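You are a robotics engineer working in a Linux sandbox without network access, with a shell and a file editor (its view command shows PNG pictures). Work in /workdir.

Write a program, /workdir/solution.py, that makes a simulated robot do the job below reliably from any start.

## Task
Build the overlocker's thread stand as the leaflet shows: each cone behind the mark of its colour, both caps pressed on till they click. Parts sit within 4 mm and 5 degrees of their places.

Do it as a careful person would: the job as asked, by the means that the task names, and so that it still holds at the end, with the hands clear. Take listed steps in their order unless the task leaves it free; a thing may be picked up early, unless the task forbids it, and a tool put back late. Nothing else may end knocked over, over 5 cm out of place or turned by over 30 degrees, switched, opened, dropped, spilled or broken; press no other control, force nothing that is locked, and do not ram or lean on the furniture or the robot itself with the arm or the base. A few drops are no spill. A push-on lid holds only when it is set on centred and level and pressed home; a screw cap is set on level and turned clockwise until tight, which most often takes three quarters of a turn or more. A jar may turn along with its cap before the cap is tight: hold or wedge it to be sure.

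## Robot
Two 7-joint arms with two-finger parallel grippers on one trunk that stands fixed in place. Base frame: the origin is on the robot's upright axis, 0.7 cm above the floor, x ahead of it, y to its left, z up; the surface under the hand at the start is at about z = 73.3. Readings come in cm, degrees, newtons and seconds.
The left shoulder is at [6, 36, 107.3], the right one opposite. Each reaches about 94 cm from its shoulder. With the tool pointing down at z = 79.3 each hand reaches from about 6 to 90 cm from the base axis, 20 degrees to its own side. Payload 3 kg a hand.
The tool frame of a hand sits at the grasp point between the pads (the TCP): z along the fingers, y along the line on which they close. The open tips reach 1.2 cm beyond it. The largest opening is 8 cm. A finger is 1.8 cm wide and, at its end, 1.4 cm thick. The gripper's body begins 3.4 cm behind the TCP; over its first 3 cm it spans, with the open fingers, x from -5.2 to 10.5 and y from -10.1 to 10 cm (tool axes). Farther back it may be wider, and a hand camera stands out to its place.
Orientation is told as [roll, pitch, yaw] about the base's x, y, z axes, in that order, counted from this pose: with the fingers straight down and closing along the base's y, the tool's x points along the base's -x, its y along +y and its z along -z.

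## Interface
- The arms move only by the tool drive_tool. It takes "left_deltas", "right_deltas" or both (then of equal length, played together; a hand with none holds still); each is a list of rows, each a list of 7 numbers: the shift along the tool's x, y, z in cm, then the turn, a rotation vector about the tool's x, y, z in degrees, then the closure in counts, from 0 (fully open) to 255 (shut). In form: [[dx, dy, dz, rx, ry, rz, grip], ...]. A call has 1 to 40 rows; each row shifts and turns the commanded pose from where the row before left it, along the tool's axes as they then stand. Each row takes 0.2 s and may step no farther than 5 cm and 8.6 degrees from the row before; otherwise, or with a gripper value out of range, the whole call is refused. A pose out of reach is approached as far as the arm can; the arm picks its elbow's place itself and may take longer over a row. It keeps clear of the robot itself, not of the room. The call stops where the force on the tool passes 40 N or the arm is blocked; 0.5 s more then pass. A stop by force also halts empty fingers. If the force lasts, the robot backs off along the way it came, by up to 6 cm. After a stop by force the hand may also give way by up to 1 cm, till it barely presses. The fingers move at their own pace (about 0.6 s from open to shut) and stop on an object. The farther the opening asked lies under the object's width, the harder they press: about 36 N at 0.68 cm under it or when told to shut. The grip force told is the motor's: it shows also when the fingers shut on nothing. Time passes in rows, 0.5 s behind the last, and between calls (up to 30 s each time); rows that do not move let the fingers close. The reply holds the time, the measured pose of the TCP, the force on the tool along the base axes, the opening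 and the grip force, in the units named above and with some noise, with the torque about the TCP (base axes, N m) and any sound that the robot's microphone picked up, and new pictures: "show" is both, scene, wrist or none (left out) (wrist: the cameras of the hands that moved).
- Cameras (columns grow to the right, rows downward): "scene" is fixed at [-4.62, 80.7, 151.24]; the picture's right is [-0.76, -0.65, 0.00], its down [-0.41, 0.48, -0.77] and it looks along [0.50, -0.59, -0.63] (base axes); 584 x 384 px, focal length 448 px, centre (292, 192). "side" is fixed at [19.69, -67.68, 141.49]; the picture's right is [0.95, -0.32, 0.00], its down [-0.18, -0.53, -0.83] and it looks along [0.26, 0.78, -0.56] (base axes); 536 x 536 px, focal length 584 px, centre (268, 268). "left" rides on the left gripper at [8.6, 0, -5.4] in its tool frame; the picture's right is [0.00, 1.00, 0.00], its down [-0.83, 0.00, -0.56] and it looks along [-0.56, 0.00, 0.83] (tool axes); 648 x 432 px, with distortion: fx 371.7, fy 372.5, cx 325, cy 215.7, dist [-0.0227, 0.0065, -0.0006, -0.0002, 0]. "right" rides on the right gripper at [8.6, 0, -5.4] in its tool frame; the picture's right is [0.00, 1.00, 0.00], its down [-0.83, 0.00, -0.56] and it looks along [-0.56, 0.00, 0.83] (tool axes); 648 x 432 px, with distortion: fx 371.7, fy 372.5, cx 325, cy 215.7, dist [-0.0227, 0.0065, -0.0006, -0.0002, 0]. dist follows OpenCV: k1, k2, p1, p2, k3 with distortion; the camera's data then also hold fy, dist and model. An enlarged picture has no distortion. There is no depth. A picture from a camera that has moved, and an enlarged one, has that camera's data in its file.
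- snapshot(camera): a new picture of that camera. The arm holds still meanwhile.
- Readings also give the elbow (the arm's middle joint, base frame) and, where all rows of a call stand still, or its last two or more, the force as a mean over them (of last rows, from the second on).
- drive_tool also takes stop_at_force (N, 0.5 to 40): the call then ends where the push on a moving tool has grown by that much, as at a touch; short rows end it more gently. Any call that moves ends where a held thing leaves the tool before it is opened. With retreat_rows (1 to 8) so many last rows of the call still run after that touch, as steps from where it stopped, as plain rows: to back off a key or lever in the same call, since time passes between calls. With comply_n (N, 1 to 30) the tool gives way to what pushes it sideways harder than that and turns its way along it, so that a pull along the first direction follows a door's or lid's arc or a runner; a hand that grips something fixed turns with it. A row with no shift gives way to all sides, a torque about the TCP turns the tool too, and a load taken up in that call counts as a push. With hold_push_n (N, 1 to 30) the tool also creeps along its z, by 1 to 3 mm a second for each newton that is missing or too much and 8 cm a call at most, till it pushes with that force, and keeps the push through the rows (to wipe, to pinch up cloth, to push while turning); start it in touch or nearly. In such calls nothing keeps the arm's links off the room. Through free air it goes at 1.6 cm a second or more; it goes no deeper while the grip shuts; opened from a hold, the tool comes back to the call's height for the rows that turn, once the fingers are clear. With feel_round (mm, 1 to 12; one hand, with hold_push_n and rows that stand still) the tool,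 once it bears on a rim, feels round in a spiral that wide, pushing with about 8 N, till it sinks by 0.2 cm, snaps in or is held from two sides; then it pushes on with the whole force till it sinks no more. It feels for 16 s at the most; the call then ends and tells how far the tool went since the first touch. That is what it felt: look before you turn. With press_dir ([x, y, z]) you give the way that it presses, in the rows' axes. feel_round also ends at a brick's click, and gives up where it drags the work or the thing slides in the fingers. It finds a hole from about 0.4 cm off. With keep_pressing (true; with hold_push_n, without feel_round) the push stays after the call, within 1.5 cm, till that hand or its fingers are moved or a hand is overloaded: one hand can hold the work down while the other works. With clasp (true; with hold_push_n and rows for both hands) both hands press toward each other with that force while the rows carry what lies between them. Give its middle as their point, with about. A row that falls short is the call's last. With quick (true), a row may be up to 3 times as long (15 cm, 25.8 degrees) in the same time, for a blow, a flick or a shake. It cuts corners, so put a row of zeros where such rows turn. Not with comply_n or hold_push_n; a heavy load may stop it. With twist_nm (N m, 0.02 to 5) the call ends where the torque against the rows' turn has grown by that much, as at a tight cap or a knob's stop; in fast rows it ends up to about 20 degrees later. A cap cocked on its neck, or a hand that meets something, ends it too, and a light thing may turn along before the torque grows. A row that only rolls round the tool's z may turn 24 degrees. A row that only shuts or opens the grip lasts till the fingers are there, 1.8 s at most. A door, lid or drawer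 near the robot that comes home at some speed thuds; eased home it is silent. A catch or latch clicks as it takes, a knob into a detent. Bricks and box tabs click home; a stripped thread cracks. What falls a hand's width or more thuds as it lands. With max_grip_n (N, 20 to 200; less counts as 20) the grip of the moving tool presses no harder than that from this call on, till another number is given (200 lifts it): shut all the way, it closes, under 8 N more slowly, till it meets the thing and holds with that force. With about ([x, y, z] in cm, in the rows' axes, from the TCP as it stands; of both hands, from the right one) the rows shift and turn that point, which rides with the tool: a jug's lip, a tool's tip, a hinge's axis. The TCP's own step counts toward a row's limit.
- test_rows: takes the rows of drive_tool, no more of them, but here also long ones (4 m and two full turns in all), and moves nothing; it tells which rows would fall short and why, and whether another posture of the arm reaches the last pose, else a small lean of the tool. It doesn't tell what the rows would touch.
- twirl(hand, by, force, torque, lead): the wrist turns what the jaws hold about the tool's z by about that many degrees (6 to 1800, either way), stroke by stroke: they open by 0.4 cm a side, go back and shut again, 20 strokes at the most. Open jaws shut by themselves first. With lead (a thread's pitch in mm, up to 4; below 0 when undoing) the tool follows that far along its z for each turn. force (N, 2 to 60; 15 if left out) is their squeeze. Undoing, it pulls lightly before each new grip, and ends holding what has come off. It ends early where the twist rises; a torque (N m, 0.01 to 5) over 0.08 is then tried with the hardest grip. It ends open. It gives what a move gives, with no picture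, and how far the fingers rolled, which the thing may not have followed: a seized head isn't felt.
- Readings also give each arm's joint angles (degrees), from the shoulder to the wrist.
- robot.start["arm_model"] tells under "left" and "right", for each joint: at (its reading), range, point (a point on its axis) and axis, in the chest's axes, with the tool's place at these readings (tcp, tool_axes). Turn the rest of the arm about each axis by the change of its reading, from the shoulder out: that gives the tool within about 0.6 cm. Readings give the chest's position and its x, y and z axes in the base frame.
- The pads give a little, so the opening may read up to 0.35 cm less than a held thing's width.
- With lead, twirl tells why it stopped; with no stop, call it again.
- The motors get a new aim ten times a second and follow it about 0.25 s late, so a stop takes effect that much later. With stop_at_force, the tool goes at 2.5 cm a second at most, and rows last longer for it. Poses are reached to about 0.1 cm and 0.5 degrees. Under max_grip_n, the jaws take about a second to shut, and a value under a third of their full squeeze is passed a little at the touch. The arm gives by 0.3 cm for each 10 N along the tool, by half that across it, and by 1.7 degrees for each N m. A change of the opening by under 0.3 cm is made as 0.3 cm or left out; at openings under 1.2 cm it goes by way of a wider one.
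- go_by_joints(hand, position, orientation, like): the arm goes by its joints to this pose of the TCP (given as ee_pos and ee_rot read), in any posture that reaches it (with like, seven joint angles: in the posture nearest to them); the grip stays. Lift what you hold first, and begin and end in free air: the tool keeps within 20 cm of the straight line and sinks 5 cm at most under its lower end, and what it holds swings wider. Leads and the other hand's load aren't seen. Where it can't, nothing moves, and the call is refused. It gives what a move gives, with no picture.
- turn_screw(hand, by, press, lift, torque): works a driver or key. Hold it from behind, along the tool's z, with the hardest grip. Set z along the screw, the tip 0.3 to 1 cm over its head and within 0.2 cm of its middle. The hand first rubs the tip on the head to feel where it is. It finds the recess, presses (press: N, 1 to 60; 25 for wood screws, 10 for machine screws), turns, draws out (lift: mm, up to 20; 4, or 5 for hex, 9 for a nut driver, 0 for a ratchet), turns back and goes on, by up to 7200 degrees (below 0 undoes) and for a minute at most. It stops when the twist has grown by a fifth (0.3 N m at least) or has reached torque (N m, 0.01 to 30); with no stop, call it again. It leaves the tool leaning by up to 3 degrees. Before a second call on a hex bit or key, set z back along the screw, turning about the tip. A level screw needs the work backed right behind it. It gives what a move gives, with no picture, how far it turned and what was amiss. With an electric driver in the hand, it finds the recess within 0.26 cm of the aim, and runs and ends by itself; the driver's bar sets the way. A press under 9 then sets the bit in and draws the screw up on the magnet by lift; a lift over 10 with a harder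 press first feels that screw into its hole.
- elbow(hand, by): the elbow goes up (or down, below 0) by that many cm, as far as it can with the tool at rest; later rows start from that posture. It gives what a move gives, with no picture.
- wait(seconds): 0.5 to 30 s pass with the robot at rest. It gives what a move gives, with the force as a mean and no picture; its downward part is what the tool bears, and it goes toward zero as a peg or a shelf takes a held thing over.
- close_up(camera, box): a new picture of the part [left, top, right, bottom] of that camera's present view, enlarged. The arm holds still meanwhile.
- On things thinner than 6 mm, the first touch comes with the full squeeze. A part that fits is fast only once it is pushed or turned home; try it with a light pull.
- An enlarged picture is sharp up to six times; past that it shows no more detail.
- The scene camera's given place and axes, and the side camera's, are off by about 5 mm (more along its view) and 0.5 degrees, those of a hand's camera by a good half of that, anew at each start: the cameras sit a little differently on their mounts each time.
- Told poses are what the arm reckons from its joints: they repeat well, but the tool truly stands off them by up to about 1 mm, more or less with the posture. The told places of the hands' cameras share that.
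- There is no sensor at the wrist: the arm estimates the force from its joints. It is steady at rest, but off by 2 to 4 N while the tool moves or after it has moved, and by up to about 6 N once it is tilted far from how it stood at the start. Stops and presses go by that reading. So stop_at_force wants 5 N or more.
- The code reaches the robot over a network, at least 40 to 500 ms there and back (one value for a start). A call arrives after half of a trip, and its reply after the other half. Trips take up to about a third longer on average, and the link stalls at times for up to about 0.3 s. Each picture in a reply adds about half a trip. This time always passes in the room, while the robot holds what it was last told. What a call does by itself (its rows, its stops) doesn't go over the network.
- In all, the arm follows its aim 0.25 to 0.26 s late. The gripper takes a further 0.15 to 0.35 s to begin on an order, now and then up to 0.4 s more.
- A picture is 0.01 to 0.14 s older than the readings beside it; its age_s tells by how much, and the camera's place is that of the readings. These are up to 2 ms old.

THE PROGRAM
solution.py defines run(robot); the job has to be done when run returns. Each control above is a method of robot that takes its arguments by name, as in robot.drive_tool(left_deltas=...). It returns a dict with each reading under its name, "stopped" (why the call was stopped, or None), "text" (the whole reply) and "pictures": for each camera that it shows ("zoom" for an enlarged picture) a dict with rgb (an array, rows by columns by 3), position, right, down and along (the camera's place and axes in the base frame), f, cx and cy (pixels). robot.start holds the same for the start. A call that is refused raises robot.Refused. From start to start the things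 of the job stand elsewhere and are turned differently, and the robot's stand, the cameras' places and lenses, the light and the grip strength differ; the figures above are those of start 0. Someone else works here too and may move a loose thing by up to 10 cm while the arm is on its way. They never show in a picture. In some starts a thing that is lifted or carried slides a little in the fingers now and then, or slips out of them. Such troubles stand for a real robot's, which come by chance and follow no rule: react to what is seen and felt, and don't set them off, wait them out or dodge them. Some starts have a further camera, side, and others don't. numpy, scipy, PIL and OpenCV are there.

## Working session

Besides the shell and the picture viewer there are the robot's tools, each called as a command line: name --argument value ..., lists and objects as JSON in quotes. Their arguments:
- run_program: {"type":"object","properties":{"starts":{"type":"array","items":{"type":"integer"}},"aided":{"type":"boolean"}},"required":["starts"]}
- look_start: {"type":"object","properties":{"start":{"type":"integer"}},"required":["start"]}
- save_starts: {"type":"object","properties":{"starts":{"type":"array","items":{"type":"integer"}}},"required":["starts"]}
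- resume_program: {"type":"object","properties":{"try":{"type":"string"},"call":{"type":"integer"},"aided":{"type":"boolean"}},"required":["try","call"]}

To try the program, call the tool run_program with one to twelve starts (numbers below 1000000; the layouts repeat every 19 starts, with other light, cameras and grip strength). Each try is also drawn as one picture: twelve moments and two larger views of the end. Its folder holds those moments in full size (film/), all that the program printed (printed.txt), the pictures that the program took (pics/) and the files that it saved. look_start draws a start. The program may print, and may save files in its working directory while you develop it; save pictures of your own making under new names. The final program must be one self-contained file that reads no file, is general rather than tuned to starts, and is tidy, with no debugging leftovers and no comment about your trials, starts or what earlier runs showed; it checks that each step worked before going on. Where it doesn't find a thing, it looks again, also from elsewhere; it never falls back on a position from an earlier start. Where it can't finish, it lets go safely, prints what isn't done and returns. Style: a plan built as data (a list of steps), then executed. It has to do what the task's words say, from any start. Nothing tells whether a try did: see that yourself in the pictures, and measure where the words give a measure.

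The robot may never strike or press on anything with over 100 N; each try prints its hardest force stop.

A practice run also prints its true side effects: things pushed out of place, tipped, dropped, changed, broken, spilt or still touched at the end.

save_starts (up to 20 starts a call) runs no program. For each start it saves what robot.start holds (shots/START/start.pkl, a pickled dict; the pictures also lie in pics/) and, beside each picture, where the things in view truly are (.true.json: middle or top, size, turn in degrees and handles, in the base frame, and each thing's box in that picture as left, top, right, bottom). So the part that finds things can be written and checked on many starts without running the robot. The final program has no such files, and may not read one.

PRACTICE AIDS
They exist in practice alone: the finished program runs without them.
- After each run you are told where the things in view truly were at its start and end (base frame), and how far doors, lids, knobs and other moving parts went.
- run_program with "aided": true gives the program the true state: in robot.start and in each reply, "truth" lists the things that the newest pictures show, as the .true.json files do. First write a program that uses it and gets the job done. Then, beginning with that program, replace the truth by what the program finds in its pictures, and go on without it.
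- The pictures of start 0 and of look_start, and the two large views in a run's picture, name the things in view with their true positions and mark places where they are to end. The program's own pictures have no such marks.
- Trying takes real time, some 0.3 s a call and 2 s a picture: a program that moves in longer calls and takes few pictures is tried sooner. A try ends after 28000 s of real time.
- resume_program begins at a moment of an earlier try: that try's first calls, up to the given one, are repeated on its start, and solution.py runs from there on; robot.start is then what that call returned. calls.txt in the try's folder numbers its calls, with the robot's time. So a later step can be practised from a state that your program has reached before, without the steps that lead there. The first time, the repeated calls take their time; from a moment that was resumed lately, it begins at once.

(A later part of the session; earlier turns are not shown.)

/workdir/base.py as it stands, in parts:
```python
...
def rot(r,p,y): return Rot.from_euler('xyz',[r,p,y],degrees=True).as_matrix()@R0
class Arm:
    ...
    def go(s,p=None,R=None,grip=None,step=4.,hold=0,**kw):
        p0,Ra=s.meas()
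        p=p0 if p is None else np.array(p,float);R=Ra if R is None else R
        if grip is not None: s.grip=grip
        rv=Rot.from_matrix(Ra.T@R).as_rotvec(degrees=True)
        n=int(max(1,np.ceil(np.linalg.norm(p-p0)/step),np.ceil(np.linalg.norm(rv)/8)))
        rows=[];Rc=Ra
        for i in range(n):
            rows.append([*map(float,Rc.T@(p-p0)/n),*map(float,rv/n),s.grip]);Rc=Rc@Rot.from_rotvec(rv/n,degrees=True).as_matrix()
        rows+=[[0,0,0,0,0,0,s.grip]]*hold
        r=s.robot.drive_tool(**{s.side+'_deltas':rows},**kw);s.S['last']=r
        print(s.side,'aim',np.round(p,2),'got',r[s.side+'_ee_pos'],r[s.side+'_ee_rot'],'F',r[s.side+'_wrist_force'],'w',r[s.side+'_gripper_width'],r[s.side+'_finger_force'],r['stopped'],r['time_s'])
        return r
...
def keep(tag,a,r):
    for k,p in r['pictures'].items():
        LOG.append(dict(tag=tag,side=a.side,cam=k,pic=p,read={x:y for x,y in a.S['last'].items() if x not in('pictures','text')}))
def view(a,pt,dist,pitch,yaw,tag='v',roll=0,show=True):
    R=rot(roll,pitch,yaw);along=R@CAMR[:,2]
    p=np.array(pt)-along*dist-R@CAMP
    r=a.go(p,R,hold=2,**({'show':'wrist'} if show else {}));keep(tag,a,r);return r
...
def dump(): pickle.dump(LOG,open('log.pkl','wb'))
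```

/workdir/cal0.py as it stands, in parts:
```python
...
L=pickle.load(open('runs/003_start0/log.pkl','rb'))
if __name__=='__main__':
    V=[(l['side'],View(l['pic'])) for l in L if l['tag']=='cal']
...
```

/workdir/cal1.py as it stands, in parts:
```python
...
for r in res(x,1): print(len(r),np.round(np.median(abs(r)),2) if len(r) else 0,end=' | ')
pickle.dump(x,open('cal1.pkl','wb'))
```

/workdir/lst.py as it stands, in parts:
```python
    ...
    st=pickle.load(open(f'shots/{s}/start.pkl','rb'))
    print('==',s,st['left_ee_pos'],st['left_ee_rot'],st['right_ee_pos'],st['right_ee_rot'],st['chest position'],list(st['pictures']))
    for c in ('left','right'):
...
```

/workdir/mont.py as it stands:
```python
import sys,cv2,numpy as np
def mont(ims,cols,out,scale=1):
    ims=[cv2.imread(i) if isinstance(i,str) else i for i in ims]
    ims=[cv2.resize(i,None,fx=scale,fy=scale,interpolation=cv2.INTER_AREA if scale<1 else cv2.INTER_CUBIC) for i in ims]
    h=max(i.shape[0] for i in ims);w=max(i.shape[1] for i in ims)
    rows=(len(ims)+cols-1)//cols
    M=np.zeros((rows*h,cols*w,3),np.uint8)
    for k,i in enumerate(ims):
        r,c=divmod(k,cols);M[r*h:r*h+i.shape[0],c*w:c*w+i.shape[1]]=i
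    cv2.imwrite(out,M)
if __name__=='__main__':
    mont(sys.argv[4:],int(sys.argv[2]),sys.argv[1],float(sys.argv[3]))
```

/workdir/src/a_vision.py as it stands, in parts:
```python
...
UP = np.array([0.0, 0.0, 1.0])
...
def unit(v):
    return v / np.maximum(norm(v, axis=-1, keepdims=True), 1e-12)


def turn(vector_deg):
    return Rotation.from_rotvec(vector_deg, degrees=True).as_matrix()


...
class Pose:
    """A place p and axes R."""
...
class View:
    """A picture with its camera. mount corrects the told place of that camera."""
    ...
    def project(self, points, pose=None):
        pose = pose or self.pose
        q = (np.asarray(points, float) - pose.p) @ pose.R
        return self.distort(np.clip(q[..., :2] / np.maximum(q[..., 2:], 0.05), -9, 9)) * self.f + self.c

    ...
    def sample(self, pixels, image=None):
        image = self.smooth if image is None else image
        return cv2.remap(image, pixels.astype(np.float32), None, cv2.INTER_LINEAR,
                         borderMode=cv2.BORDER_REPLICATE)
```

```bash
cd /workdir; cat > meas.py <<'E'
from cal0 import *
from mont import mont
x=pickle.load(open('cal1.pkl','rb'))
B=Pose(x[:3]-[0,0,0.04],turn([0,0,x[3]]));M={s:Pose(x[12+6*i:15+6*i],turn(x[15+6*i:18+6*i])) for i,s in enumerate(('left','right'))}
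def vw(i): return View(L[i]['pic'],M[L[i]['side']])
def ortho(i,o,ur,vr,ppc,step,U=None,W=UP):
    v=vw(i);o=np.array(o,float)
    if U is None: U=unit(np.cross(o-v.pose.p,UP))
    a=np.arange(ur[0],ur[1],1/ppc);b=np.arange(vr[1],vr[0],-1/ppc)
    im=v.sample(v.project(o+a[None,:,None]*U+b[:,None,None]*np.array(W)),v.rgb)
    im=np.ascontiguousarray((255*(im/255)**0.7).astype(np.uint8)[...,::-1]);g=im.copy()
    for k in np.arange(np.ceil(ur[0]/step)*step,ur[1],step):
        c=int(round((k-ur[0])*ppc));cv2.line(g,(c,0),(c,9999),(0,255,255),1);cv2.putText(im,'%g'%round(k,2),(c+1,12),0,0.4,(0,0,255),1)
    for k in np.arange(np.ceil(vr[0]/step)*step,vr[1],step):
        c=int(round((vr[1]-k)*ppc));cv2.line(g,(0,c),(9999,c),(0,255,255),1);cv2.putText(im,'%g'%round(k,2),(0,c-1),0,0.4,(0,0,255),1)
    return cv2.addWeighted(im,0.7,g,0.3,0)
if __name__=='__main__':
    ims=[ortho(8,B([0,3.8,0]),(-4,4),(-.5,9),55,1),ortho(9,B([0,3.8,0]),(-1,1),(6.5,9),210,.2),ortho(10,B([0,17.2,0]),(-2,2),(-.5,4.5),105,.5),
    ortho(12,[32.6,18.8,73.3],(-2,2),(-.5,4.5),105,.5),ortho(15,[50.8,47.4,73.3],(-4,4),(-.5,11),45,1),ortho(16,[39.1,37.3,73.3],(-1.4,1.4),(-.7,2.8),150,.2),
    ortho(29,[62.9,-6.1,73.7],(-1.4,1.4),(15.5,19),150,.2),ortho(30,[63.45-1.6*.985,-9.25-1.6*.17,73.3],(-5.5,5.5),(-1,6),40,1,U=-B.R[:,1])]
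    mont(ims,4,'v/a.png')
    r=L[35]['read'];p=r['left_ee_pos'];p2=L[36]['read']['left_ee_pos']
    ims=[ortho(35,p,(-12,7),(-2,14),36,1,U=np.array([1.,0,0])),ortho(36,p2,(-11,11),(-2,14),36,1,U=np.array([1.,0,0])),
         ortho(0,B.p,(-24,24),(-8,16),17,2,U=-B.R[:,1],W=B.R[:,0]),ortho(33,[63.45,-9.25,76.7],(-6,6),(-3,3),60,1,U=-B.R[:,1],W=B.R[:,0]),]
    mont(ims,2,'v/b.png')
E
python3 meas.py
```

```text
(no output)
```

View /workdir/v/a.png

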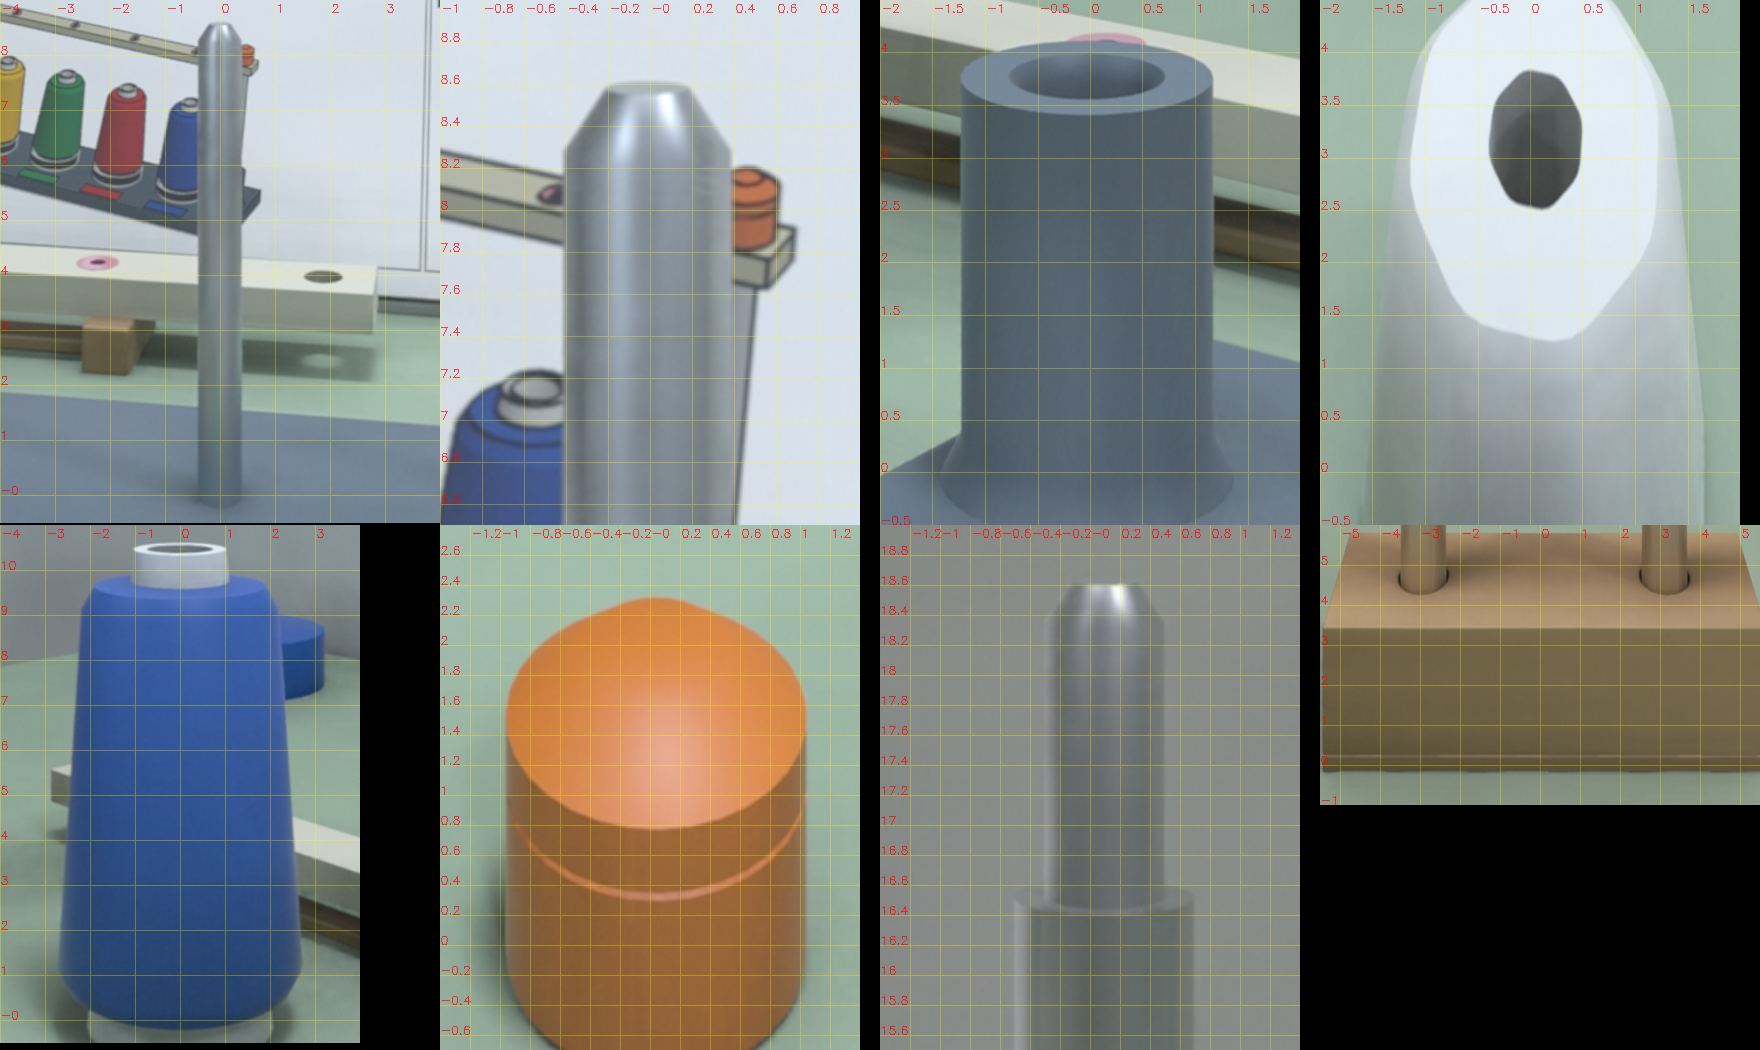

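View /workdir/v/b.png

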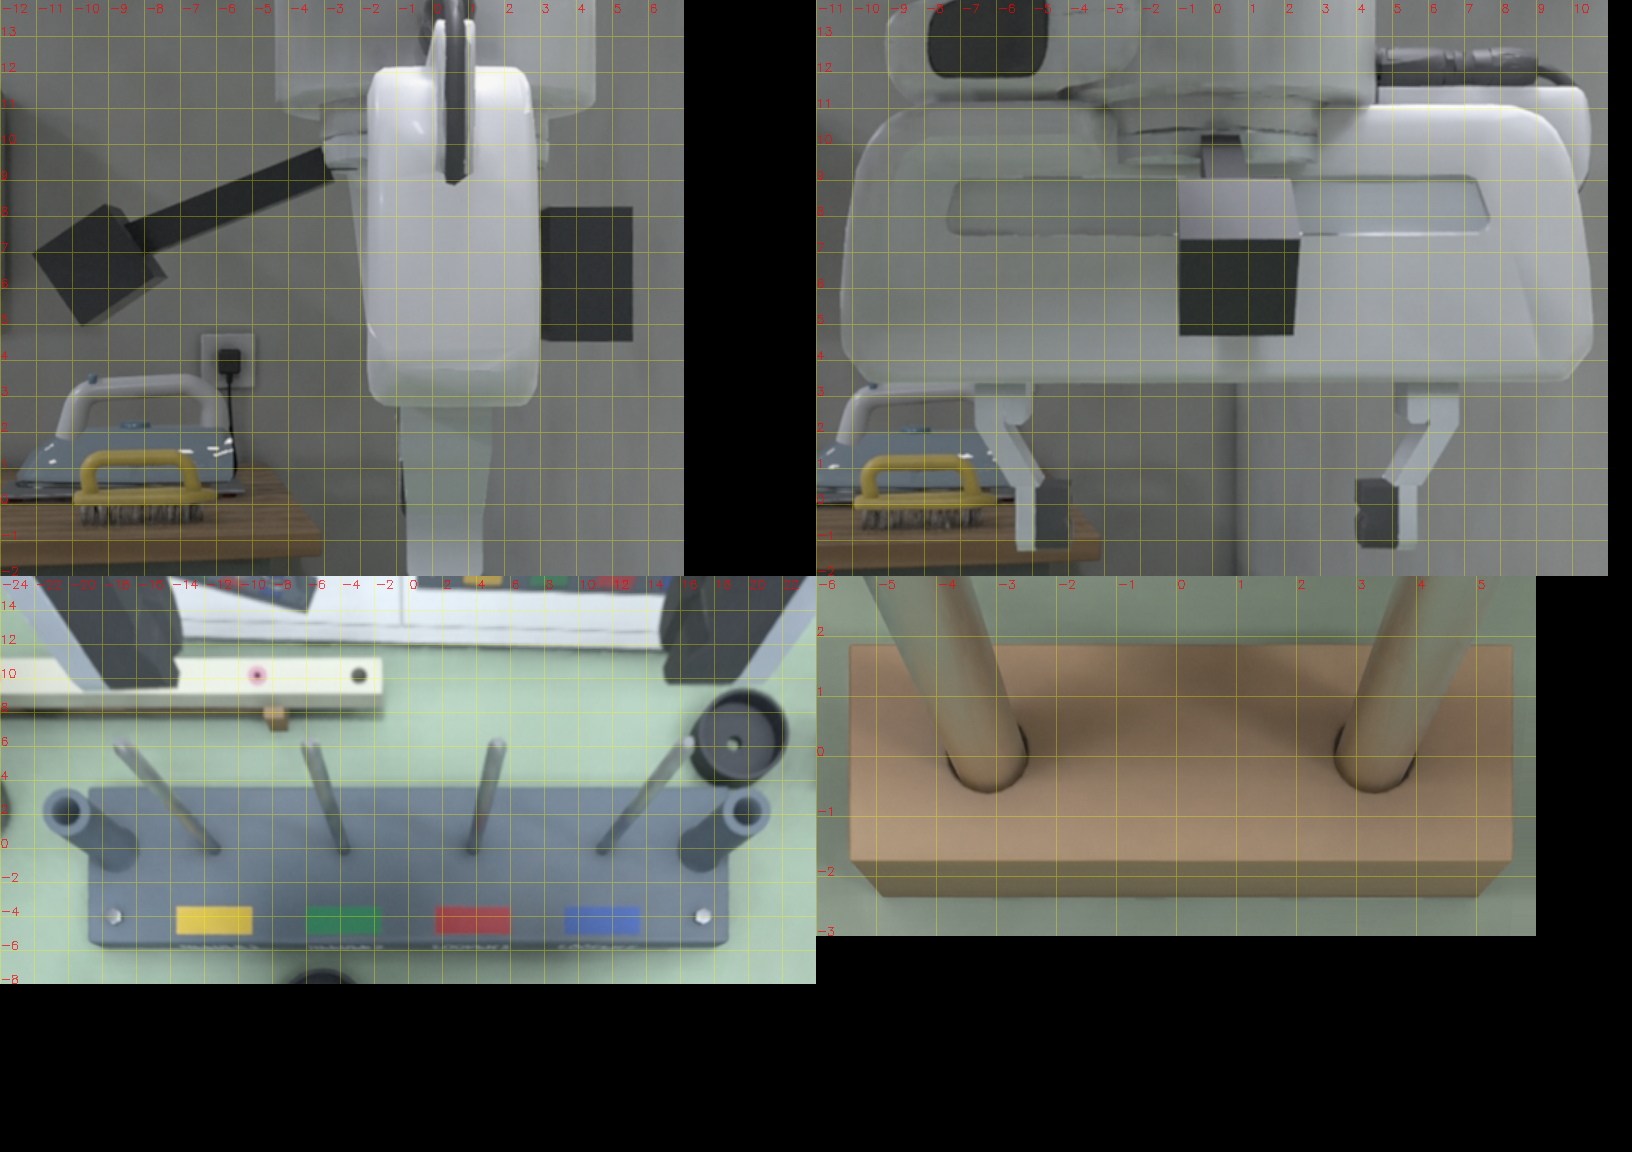

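```bash
cd /workdir
cat base.py > solution.py; cat >> solution.py <<'E'
def run(robot):
    S={'last':robot.start}
    L=Arm(robot,'left',S);R=Arm(robot,'right',S)
    T=robot.start['truth']
    m=[np.array(t['centre']) for t in T if t['name']=='stand mast']
    ey=m[0]-m[1];ey/=np.linalg.norm(ey);ex=np.array([ey[1],-ey[0],0]);h=np.degrees(np.arctan2(ex[1],ex[0]))
    B=(m[0]+m[1])/2+ey*31-ex*7;B[2]-=8.3
    for a,y in((R,-22),(L,34)):
        keep('sv',a,a.go([62,y,116],rot(0,22,0),hold=1,show='wrist'))
        keep('sv',a,a.go([48,y,116],rot(0,28,0),hold=1,show='wrist'))
        a.go([35,55*np.sign(y),108],rot(0,0,0))
    for a,s in((L,1),(R,-1)):
        for d,p,y in [(33,5,-10),(33,25,-20),(33,0,60),(33,0,-100)]:
            view(a,B+s*ey*4,d,p,h+s*y,'cal')
        a.go([35,55*s,108],rot(0,0,0))
    pickle.dump(T,open('truth.pkl','wb'))
    dump()
E
sed -i 's/^        print(s.side,/        0 and print(s.side,/' solution.py
```

```text
(no output)
```

run_program --starts '[1,2,3,4,5,6,7,8,26]' --aided true

```text
start 1: the program ran to its end; ended at 50 s after 16 calls; force stops 0; side effects: none; picture: runs/004_start1/film.png
truly, at the start (base frame, cm): cone dish middle [80.8, -24.6, 73.7], turned 119.0 degrees; cone adapter middle [68.5, -8.1, 74.7], turned 168.0 degrees; overlock cone middle [56.2, 56.2, 78.3], turned 63.0 degrees; cone dish middle [75.1, 0.5, 73.7], turned 169.0 degrees; cone adapter middle [54.7, -7.0, 74.7], turned -60.0 degrees; overlock cone middle [40.4, 38.5, 78.3], turned -84.0 degrees; cone dish middle [44.0, 10.1, 73.7], turned 152.0 degrees; cone adapter middle [52.6, 0.3, 74.7], turned -45.0 degrees; overlock cone middle [48.5, 47.8, 78.3], turned -80.0 degrees; cone dish middle [64.9, -20.9, 73.7], turned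 2.0 degrees; cone adapter middle [73.2, 10.0, 74.7], turned -10.0 degrees; overlock cone middle [59.6, 46.2, 78.3], turned -113.0 degrees; stand mast middle [73.6, -10.5, 82.8], turned -82.0 degrees; stand mast middle [74.5, -16.9, 82.8], turned -82.0 degrees; thread guide rail middle [70.5, 37.3, 74.8], turned -82.0 degrees; mast cap middle [48.8, 28.3, 74.1], turned 179.0 degrees
truly, at the end (base frame, cm): cone dish middle [80.8, -24.6, 73.7], turned 119.0 degrees; cone adapter middle [68.5, -8.1, 74.7], turned 168.0 degrees; overlock cone middle [56.2, 56.2, 78.3], turned 63.0 degrees; cone dish middle [75.1, 0.5, 73.7], turned 169.0 degrees; cone adapter middle [54.7, -7.0, 74.7], turned -60.0 degrees; overlock cone middle [40.4, 38.5, 78.3], turned -84.0 degrees; cone dish middle [44.0, 10.1, 73.7], turned 152.0 degrees; cone adapter middle [52.6, 0.3, 74.7], turned -45.0 degrees; overlock cone middle [48.5, 47.8, 78.3], turned -80.0 degrees; cone dish middle [64.9, -20.9, 73.7], turned 2.0 degrees; cone adapter middle [73.2, 10.0, 74.7], turned -10.0 degrees; overlock cone middle [59.6, 46.2, 78.3], turned -113.0 degrees; stand mast middle [73.6, -10.5, 82.8], turned -82.0 degrees; stand mast middle [74.5, -16.9, 82.8], turned -82.0 degrees; thread guide rail middle [70.5, 37.3, 74.8], turned -82.0 degrees; mast cap middle [48.8, 28.3, 74.1], turned 179.0 degrees

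start 2: the program ran to its end; ended at 49 s after 16 calls; force stops 0; side effects: none; picture: runs/004_start2/film.png
truly, at the start (base frame, cm): cone dish middle [41.6, 2.8, 74.6], turned -133.0 degrees; cone adapter middle [48.8, 17.5, 75.6], turned -118.0 degrees; overlock cone middle [62.9, 58.3, 79.2], turned -81.0 degrees; cone dish middle [70.8, -25.5, 74.6], turned -33.0 degrees; cone adapter middle [37.4, 42.2, 75.6], turned -93.0 degrees; overlock cone middle [44.2, 49.0, 79.2], turned -98.0 degrees; cone dish middle [71.9, -13.4, 74.6], turned 146.0 degrees; cone adapter middle [39.3, -13.7, 75.6], turned 101.0 degrees; overlock cone middle [53.9, 62.6, 79.2], turned -99.0 degrees; cone dish middle [58.1, -0.4, 74.6], turned -97.0 degrees; cone adapter middle [50.4, -0.5, 75.6], turned -138.0 degrees; overlock cone middle [57.1, 46.4, 79.2], turned 121.0 degrees; stand mast middle [62.1, -6.5, 83.7], turned -93.0 degrees; stand mast middle [61.8, -12.8, 83.7], turned -93.0 degrees; thread guide rail middle [68.0, 41.1, 75.7], turned -93.0 degrees; mast cap middle [49.0, 29.6, 75.0], turned 80.0 degrees
truly, at the end (base frame, cm): cone dish middle [41.6, 2.8, 74.6], turned -133.0 degrees; cone adapter middle [48.8, 17.5, 75.6], turned -118.0 degrees; overlock cone middle [62.9, 58.3, 79.2], turned -81.0 degrees; cone dish middle [70.8, -25.5, 74.6], turned -33.0 degrees; cone adapter middle [37.4, 42.2, 75.6], turned -93.0 degrees; overlock cone middle [44.2, 49.0, 79.2], turned -98.0 degrees; cone dish middle [71.9, -13.4, 74.6], turned 146.0 degrees; cone adapter middle [39.3, -13.7, 75.6], turned 101.0 degrees; overlock cone middle [53.9, 62.6, 79.2], turned -99.0 degrees; cone dish middle [58.1, -0.4, 74.6], turned -97.0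 degrees; cone adapter middle [50.4, -0.5, 75.6], turned -138.0 degrees; overlock cone middle [57.1, 46.4, 79.2], turned 121.0 degrees; stand mast middle [62.1, -6.5, 83.7], turned -93.0 degrees; stand mast middle [61.8, -12.8, 83.7], turned -93.0 degrees; thread guide rail middle [68.0, 41.1, 75.7], turned -93.0 degrees; mast cap middle [49.0, 29.6, 75.0], turned 80.0 degrees

start 3: the program ran to its end; ended at 51 s after 16 calls; force stops 0; side effects: none; picture: runs/004_start3/film.png
truly, at the start (base frame, cm): cone dish middle [46.9, -4.6, 74.4], turned 179.0 degrees; cone adapter middle [40.7, 9.0, 75.4], turned 39.0 degrees; overlock cone middle [50.3, 55.8, 79.1], turned -117.0 degrees; cone dish middle [67.7, -23.6, 74.4], turned 131.0 degrees; cone adapter middle [45.5, -22.9, 75.4], turned 114.0 degrees; overlock cone middle [40.8, 40.6, 79.1], turned 108.0 degrees; cone dish middle [64.5, 15.1, 74.4], turned -41.0 degrees; cone adapter middle [35.9, -1.1, 75.4], turned 155.0 degrees; overlock cone middle [39.7, 56.3, 79.1], turned -84.0 degrees; cone dish middle [57.1, -16.7, 74.4], turned 143.0 degrees; cone adapter middle [66.6, -0.1, 75.4], turned 11.0 degrees; overlock cone middle [53.6, 43.6, 79.1], turned -18.0 degrees; stand mast middle [64.5, -9.0, 83.5], turned -87.0 degrees; stand mast middle [64.8, -15.3, 83.5], turned -87.0 degrees; thread guide rail middle [65.5, 39.0, 75.5], turned -87.0 degrees; mast cap middle [38.7, 22.8, 74.8], turned 117.0 degrees
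truly, at the end (base frame, cm): cone dish middle [46.9, -4.6, 74.4], turned 179.0 degrees; cone adapter middle [40.7, 9.0, 75.4], turned 39.0 degrees; overlock cone middle [50.3, 55.8, 79.1], turned -117.0 degrees; cone dish middle [67.7, -23.6, 74.4], turned 131.0 degrees; cone adapter middle [45.5, -22.9, 75.4], turned 114.0 degrees; overlock cone middle [40.8, 40.6, 79.1], turned 108.0 degrees; cone dish middle [64.5, 15.1, 74.4], turned -41.0 degrees; cone adapter middle [35.9, -1.1, 75.4], turned 155.0 degrees; overlock cone middle [39.7, 56.3, 79.1], turned -84.0 degrees; cone dish middle [57.1, -16.7, 74.4], turned 143.0 degrees; cone adapter middle [66.6, -0.1, 75.4], turned 11.0 degrees; overlock cone middle [53.6, 43.6, 79.1], turned -18.0 degrees; stand mast middle [64.5, -9.0, 83.5], turned -87.0 degrees; stand mast middle [64.8, -15.3, 83.5], turned -87.0 degrees; thread guide rail middle [65.5, 39.0, 75.5], turned -87.0 degrees; mast cap middle [38.7, 22.8, 74.8], turned 117.0 degrees

start 4: the program ran to its end; ended at 50 s after 16 calls; force stops 0; side effects: none; picture: runs/004_start4/film.png
truly, at the start (base frame, cm): cone dish middle [69.1, -5.9, 75.3], turned 127.0 degrees; cone adapter middle [75.9, 5.7, 76.3], turned 152.0 degrees; overlock cone middle [50.7, 62.4, 80.0], turned -72.0 degrees; cone dish middle [55.3, -0.1, 75.3], turned 67.0 degrees; cone adapter middle [55.2, 16.3, 76.3], turned 66.0 degrees; overlock cone middle [43.3, 47.3, 80.0], turned -57.0 degrees; cone dish middle [59.3, -12.1, 75.3], turned -94.0 degrees; cone adapter middle [50.1, 23.7, 76.3], turned -35.0 degrees; overlock cone middle [38.5, 59.0, 80.0], turned -90.0 degrees; cone dish middle [87.5, -16.0, 75.3], turned 76.0 degrees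; cone adapter middle [42.8, 29.9, 76.3], turned -97.0 degrees; overlock cone middle [57.0, 50.7, 80.0], turned 169.0 degrees; stand mast middle [76.1, -0.7, 84.4], turned -77.0 degrees; stand mast middle [77.5, -6.9, 84.4], turned -77.0 degrees; thread guide rail middle [69.6, 43.2, 76.4], turned -77.0 degrees; mast cap middle [42.0, 37.6, 75.7], turned 69.0 degrees
truly, at the end (base frame, cm): cone dish middle [69.1, -5.9, 75.3], turned 127.0 degrees; cone adapter middle [75.9, 5.7, 76.3], turned 152.0 degrees; overlock cone middle [50.7, 62.4, 80.0], turned -72.0 degrees; cone dish middle [55.3, -0.1, 75.3], turned 67.0 degrees; cone adapter middle [55.2, 16.3, 76.3], turned 66.0 degrees; overlock cone middle [43.3, 47.3, 80.0], turned -57.0 degrees; cone dish middle [59.3, -12.1, 75.3], turned -94.0 degrees; cone adapter middle [50.1, 23.7, 76.3], turned -35.0 degrees; overlock cone middle [38.5, 59.0, 80.0], turned -90.0 degrees; cone dish middle [87.5, -16.0, 75.3], turned 76.0 degrees; cone adapter middle [42.8, 29.9, 76.3], turned -97.0 degrees; overlock cone middle [57.0, 50.7, 80.0], turned 169.0 degrees; stand mast middle [76.1, -0.7, 84.4], turned -77.0 degrees; stand mast middle [77.5, -6.9, 84.4], turned -77.0 degrees; thread guide rail middle [69.6, 43.2, 76.4], turned -77.0 degrees; mast cap middle [42.0, 37.6, 75.7], turned 69.0 degrees

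start 5: the program ran to its end; ended at 53 s after 16 calls; force stops 0; side effects: none; picture: runs/004_start5/film.png
truly, at the start (base frame, cm): cone dish middle [50.3, -32.2, 73.8], turned -154.0 degrees; cone adapter middle [37.9, 0.8, 74.8], turned 109.0 degrees; overlock cone middle [59.5, 48.7, 78.5], turned -66.0 degrees; cone dish middle [37.9, -23.1, 73.8], turned -43.0 degrees; cone adapter middle [44.8, 9.9, 74.8], turned -123.0 degrees; overlock cone middle [40.5, 35.1, 78.5], turned -139.0 degrees; cone dish middle [64.2, 5.4, 73.8], turned 119.0 degrees; cone adapter middle [34.2, 22.4, 74.8], turned 117.0 degrees; overlock cone middle [49.6, 49.6, 78.5], turned -70.0 degrees; cone dish middle [62.5, -9.0, 73.8], turned 73.0 degrees; cone adapter middle [45.8, -11.0, 74.8], turned 19.0 degrees; overlock cone middle [50.3, 38.1, 78.5], turned 178.0 degrees; stand mast middle [60.9, -16.0, 82.9], turned -95.0 degrees; stand mast middle [60.4, -22.4, 82.9], turned -95.0 degrees; thread guide rail middle [68.2, 29.6, 74.9], turned -94.0 degrees; mast cap middle [39.9, 25.8, 74.2], turned 95.0 degrees
truly, at the end (base frame, cm): cone dish middle [50.3, -32.2, 73.8], turned -154.0 degrees; cone adapter middle [37.9, 0.8, 74.8], turned 109.0 degrees; overlock cone middle [59.5, 48.7, 78.5], turned -66.0 degrees; cone dish middle [37.9, -23.1, 73.8], turned -43.0 degrees; cone adapter middle [44.8, 9.9, 74.8], turned -123.0 degrees; overlock cone middle [40.5, 35.1, 78.5], turned -139.0 degrees; cone dish middle [64.2, 5.4, 73.8], turned 119.0 degrees; cone adapter middle [34.2, 22.4, 74.8], turned 117.0 degrees; overlock cone middle [49.6, 49.6, 78.5], turned -70.0 degrees; cone dish middle [62.5, -9.0, 73.8], turned 73.0 degrees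; cone adapter middle [45.8, -11.0, 74.8], turned 19.0 degrees; overlock cone middle [50.3, 38.1, 78.5], turned 178.0 degrees; stand mast middle [60.9, -16.0, 82.9], turned -95.0 degrees; stand mast middle [60.4, -22.4, 82.9], turned -95.0 degrees; thread guide rail middle [68.2, 29.6, 74.9], turned -94.0 degrees; mast cap middle [39.9, 25.8, 74.2], turned 95.0 degrees

start 6: the program ran to its end; ended at 46 s after 16 calls; force stops 0; side effects: none; picture: runs/004_start6/film.png
truly, at the start (base frame, cm): cone dish middle [67.1, 14.9, 74.3], turned -69.0 degrees; cone adapter middle [42.3, -12.3, 75.3], turned -39.0 degrees; overlock cone middle [46.9, 55.2, 78.9], turned -64.0 degrees; cone dish middle [53.0, -14.9, 74.3], turned -133.0 degrees; cone adapter middle [41.8, 8.0, 75.3], turned 151.0 degrees; overlock cone middle [35.2, 42.7, 78.9], turned -95.0 degrees; cone dish middle [60.0, -7.9, 74.3], turned -155.0 degrees; cone adapter middle [69.9, 1.6, 75.3], turned -48.0 degrees; overlock cone middle [30.7, 51.8, 78.9], turned -77.0 degrees; cone dish middle [62.6, -24.4, 74.3], turned -8.0 degrees; cone adapter middle [40.3, 15.3, 75.3], turned 9.0 degrees; overlock cone middle [44.4, 44.4, 78.9], turned -101.0 degrees; stand mast middle [67.9, -6.5, 83.4], turned -76.0 degrees; stand mast middle [69.5, -12.7, 83.4], turned -76.0 degrees; thread guide rail middle [59.5, 40.7, 75.4], turned -76.0 degrees; mast cap middle [35.6, 32.3, 74.7], turned -113.0 degrees
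truly, at the end (base frame, cm): cone dish middle [67.1, 14.9, 74.3], turned -69.0 degrees; cone adapter middle [42.3, -12.3, 75.3], turned -39.0 degrees; overlock cone middle [46.9, 55.2, 78.9], turned -64.0 degrees; cone dish middle [53.0, -14.9, 74.3], turned -133.0 degrees; cone adapter middle [41.8, 8.0, 75.3], turned 151.0 degrees; overlock cone middle [35.2, 42.7, 78.9], turned -95.0 degrees; cone dish middle [60.0, -7.9, 74.3], turned -155.0 degrees; cone adapter middle [69.9, 1.6, 75.3], turned -48.0 degrees; overlock cone middle [30.7, 51.8, 78.9], turned -77.0 degrees; cone dish middle [62.6, -24.4, 74.3], turned -8.0 degrees; cone adapter middle [40.3, 15.3, 75.3], turned 9.0 degrees; overlock cone middle [44.4, 44.4, 78.9], turned -101.0 degrees; stand mast middle [67.9, -6.5, 83.4], turned -76.0 degrees; stand mast middle [69.5, -12.7, 83.4], turned -76.0 degrees; thread guide rail middle [59.5, 40.7, 75.4], turned -76.0 degrees; mast cap middle [35.6, 32.3, 74.7], turned -113.0 degrees

start 7: the program ran to its end; ended at 50 s after 16 calls; force stops 0; side effects: none; picture: runs/004_start7/film.png
truly, at the start (base frame, cm): cone dish middle [74.9, -6.2, 75.1], turned -153.0 degrees; cone adapter middle [67.3, -16.7, 76.1], turned -133.0 degrees; overlock cone middle [68.3, 43.1, 79.8], turned 65.0 degrees; cone dish middle [59.0, -26.2, 75.1], turned 18.0 degrees; cone adapter middle [74.3, -15.2, 76.1], turned 98.0 degrees; overlock cone middle [50.9, 30.0, 79.8], turned -139.0 degrees; cone dish middle [81.0, -26.2, 75.1], turned 26.0 degrees; cone adapter middle [48.5, 3.7, 76.1], turned 13.0 degrees; overlock cone middle [57.1, 44.9, 79.8], turned 119.0 degrees; cone dish middle [50.0, -6.9, 75.1], turned -162.0 degrees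; cone adapter middle [57.9, 0.8, 76.1], turned -142.0 degrees; overlock cone middle [64.1, 34.3, 79.8], turned -91.0 degrees; stand mast middle [71.9, -21.8, 84.2], turned -95.0 degrees; stand mast middle [71.4, -28.2, 84.2], turned -95.0 degrees; thread guide rail middle [75.1, 24.0, 75.0], turned -95.0 degrees; mast cap middle [59.1, 28.8, 75.5], turned 100.0 degrees
truly, at the end (base frame, cm): cone dish middle [74.9, -6.2, 75.1], turned -153.0 degrees; cone adapter middle [67.3, -16.7, 76.1], turned -133.0 degrees; overlock cone middle [68.3, 43.1, 79.8], turned 65.0 degrees; cone dish middle [59.0, -26.2, 75.1], turned 18.0 degrees; cone adapter middle [74.3, -15.2, 76.1], turned 98.0 degrees; overlock cone middle [50.9, 30.0, 79.8], turned -139.0 degrees; cone dish middle [81.0, -26.2, 75.1], turned 26.0 degrees; cone adapter middle [48.5, 3.7, 76.1], turned 13.0 degrees; overlock cone middle [57.1, 44.9, 79.8], turned 119.0 degrees; cone dish middle [50.0, -6.9, 75.1], turned -162.0 degrees; cone adapter middle [57.9, 0.8, 76.1], turned -142.0 degrees; overlock cone middle [64.1, 34.3, 79.8], turned -91.0 degrees; stand mast middle [71.9, -21.8, 84.2], turned -95.0 degrees; stand mast middle [71.4, -28.2, 84.2], turned -95.0 degrees; thread guide rail middle [75.1, 24.0, 75.0], turned -95.0 degrees; mast cap middle [59.1, 28.8, 75.5], turned 100.0 degrees

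start 8: the program ran to its end; ended at 54 s after 16 calls; force stops 0; side effects: none; picture: runs/004_start8/film.png
truly, at the start (base frame, cm): cone dish middle [39.1, -10.9, 74.2], turned -138.0 degrees; cone adapter middle [42.5, -2.3, 75.2], turned 179.0 degrees; overlock cone middle [59.4, 36.3, 78.8], turned -83.0 degrees; cone dish middle [38.4, -25.0, 74.2], turned -109.0 degrees; cone adapter middle [38.4, 5.0, 75.2], turned 20.0 degrees; overlock cone middle [47.8, 22.8, 78.8], turned -78.0 degrees; cone dish middle [66.5, -39.6, 74.2], turned 125.0 degrees; cone adapter middle [64.3, -13.1, 75.2], turned -109.0 degrees; overlock cone middle [51.3, 38.5, 78.8], turned -95.0 degrees; cone dish middle [47.1, -29.3, 74.2], turned 26.0 degrees; cone adapter middle [61.8, -25.8, 75.2], turned 48.0 degrees; overlock cone middle [62.6, 23.0, 78.8], turned -126.0 degrees; stand mast middle [56.3, -31.4, 83.3], turned -102.0 degrees; stand mast middle [55.1, -37.7, 83.3], turned -102.0 degrees; thread guide rail middle [69.4, 14.7, 75.3], turned -102.0 degrees; mast cap middle [43.3, 2.9, 74.6], turned 7.0 degrees
truly, at the end (base frame, cm): cone dish middle [39.1, -10.9, 74.2], turned -138.0 degrees; cone adapter middle [42.5, -2.3, 75.2], turned 179.0 degrees; overlock cone middle [59.4, 36.3, 78.8], turned -83.0 degrees; cone dish middle [38.4, -25.0, 74.2], turned -109.0 degrees; cone adapter middle [38.4, 5.0, 75.2], turned 20.0 degrees; overlock cone middle [47.8, 22.8, 78.8], turned -78.0 degrees; cone dish middle [66.5, -39.6, 74.2], turned 125.0 degrees; cone adapter middle [64.3, -13.1, 75.2], turned -109.0 degrees; overlock cone middle [51.3, 38.5, 78.8], turned -95.0 degrees; cone dish middle [47.1, -29.3, 74.2], turned 26.0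 degrees; cone adapter middle [61.8, -25.8, 75.2], turned 48.0 degrees; overlock cone middle [62.6, 23.0, 78.8], turned -126.0 degrees; stand mast middle [56.3, -31.4, 83.3], turned -102.0 degrees; stand mast middle [55.1, -37.7, 83.3], turned -102.0 degrees; thread guide rail middle [69.4, 14.7, 75.3], turned -102.0 degrees; mast cap middle [43.3, 2.9, 74.6], turned 7.0 degrees

start 26: the program ran to its end; ended at 47 s after 16 calls; force stops 0; side effects: none; picture: runs/004_start26/film.png
truly, at the start (base frame, cm): cone dish middle [74.9, -6.2, 74.0], turned -153.0 degrees; cone adapter middle [67.3, -16.7, 75.0], turned -133.0 degrees; overlock cone middle [68.3, 43.1, 78.7], turned 65.0 degrees; cone dish middle [59.0, -26.2, 74.0], turned 18.0 degrees; cone adapter middle [74.3, -15.2, 75.0], turned 98.0 degrees; overlock cone middle [50.9, 30.0, 78.7], turned -139.0 degrees; cone dish middle [81.0, -26.2, 74.0], turned 26.0 degrees; cone adapter middle [48.5, 3.6, 75.0], turned 13.0 degrees; overlock cone middle [57.1, 44.9, 78.7], turned 119.0 degrees; cone dish middle [50.0, -6.9, 74.0], turned -162.0 degrees; cone adapter middle [57.9, 0.8, 75.0], turned -142.0 degrees; overlock cone middle [64.1, 34.3, 78.7], turned -91.0 degrees; stand mast middle [71.9, -21.8, 83.1], turned -95.0 degrees; stand mast middle [71.3, -28.2, 83.1], turned -95.0 degrees; thread guide rail middle [75.1, 24.0, 73.9], turned -95.0 degrees; mast cap middle [59.1, 28.8, 74.4], turned 100.0 degrees
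truly, at the end (base frame, cm): cone dish middle [74.9, -6.2, 74.0], turned -153.0 degrees; cone adapter middle [67.3, -16.7, 75.0], turned -133.0 degrees; overlock cone middle [68.3, 43.1, 78.7], turned 65.0 degrees; cone dish middle [59.0, -26.2, 74.0], turned 18.0 degrees; cone adapter middle [74.3, -15.2, 75.0], turned 98.0 degrees; overlock cone middle [50.9, 30.0, 78.7], turned -139.0 degrees; cone dish middle [81.0, -26.2, 74.0], turned 26.0 degrees; cone adapter middle [48.5, 3.6, 75.0], turned 13.0 degrees; overlock cone middle [57.1, 44.9, 78.7], turned 119.0 degrees; cone dish middle [50.0, -6.9, 74.0], turned -162.0 degrees; cone adapter middle [57.9, 0.8, 75.0], turned -142.0 degrees; overlock cone middle [64.1, 34.3, 78.7], turned -91.0 degrees; stand mast middle [71.9, -21.8, 83.1], turned -95.0 degrees; stand mast middle [71.3, -28.2, 83.1], turned -95.0 degrees; thread guide rail middle [75.1, 24.0, 73.9], turned -95.0 degrees; mast cap middle [59.1, 28.8, 74.4], turned 100.0 degrees
```

```bash
cd /workdir; python3 -c "
import pickle
from mont import *
ims=[]
for s in [1,2,3,4,5,6,7,8,26]:
    L=pickle.load(open(f'runs/004_start{s}/log.pkl','rb'))
    ims+=[L[i]['pic']['rgb'][::-1,::-1,::-1] for i in ((0,3) if s%2 else (1,2))]
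mont(ims,4,'v/a.png',0.7)
"
```

```text
(no output)
```

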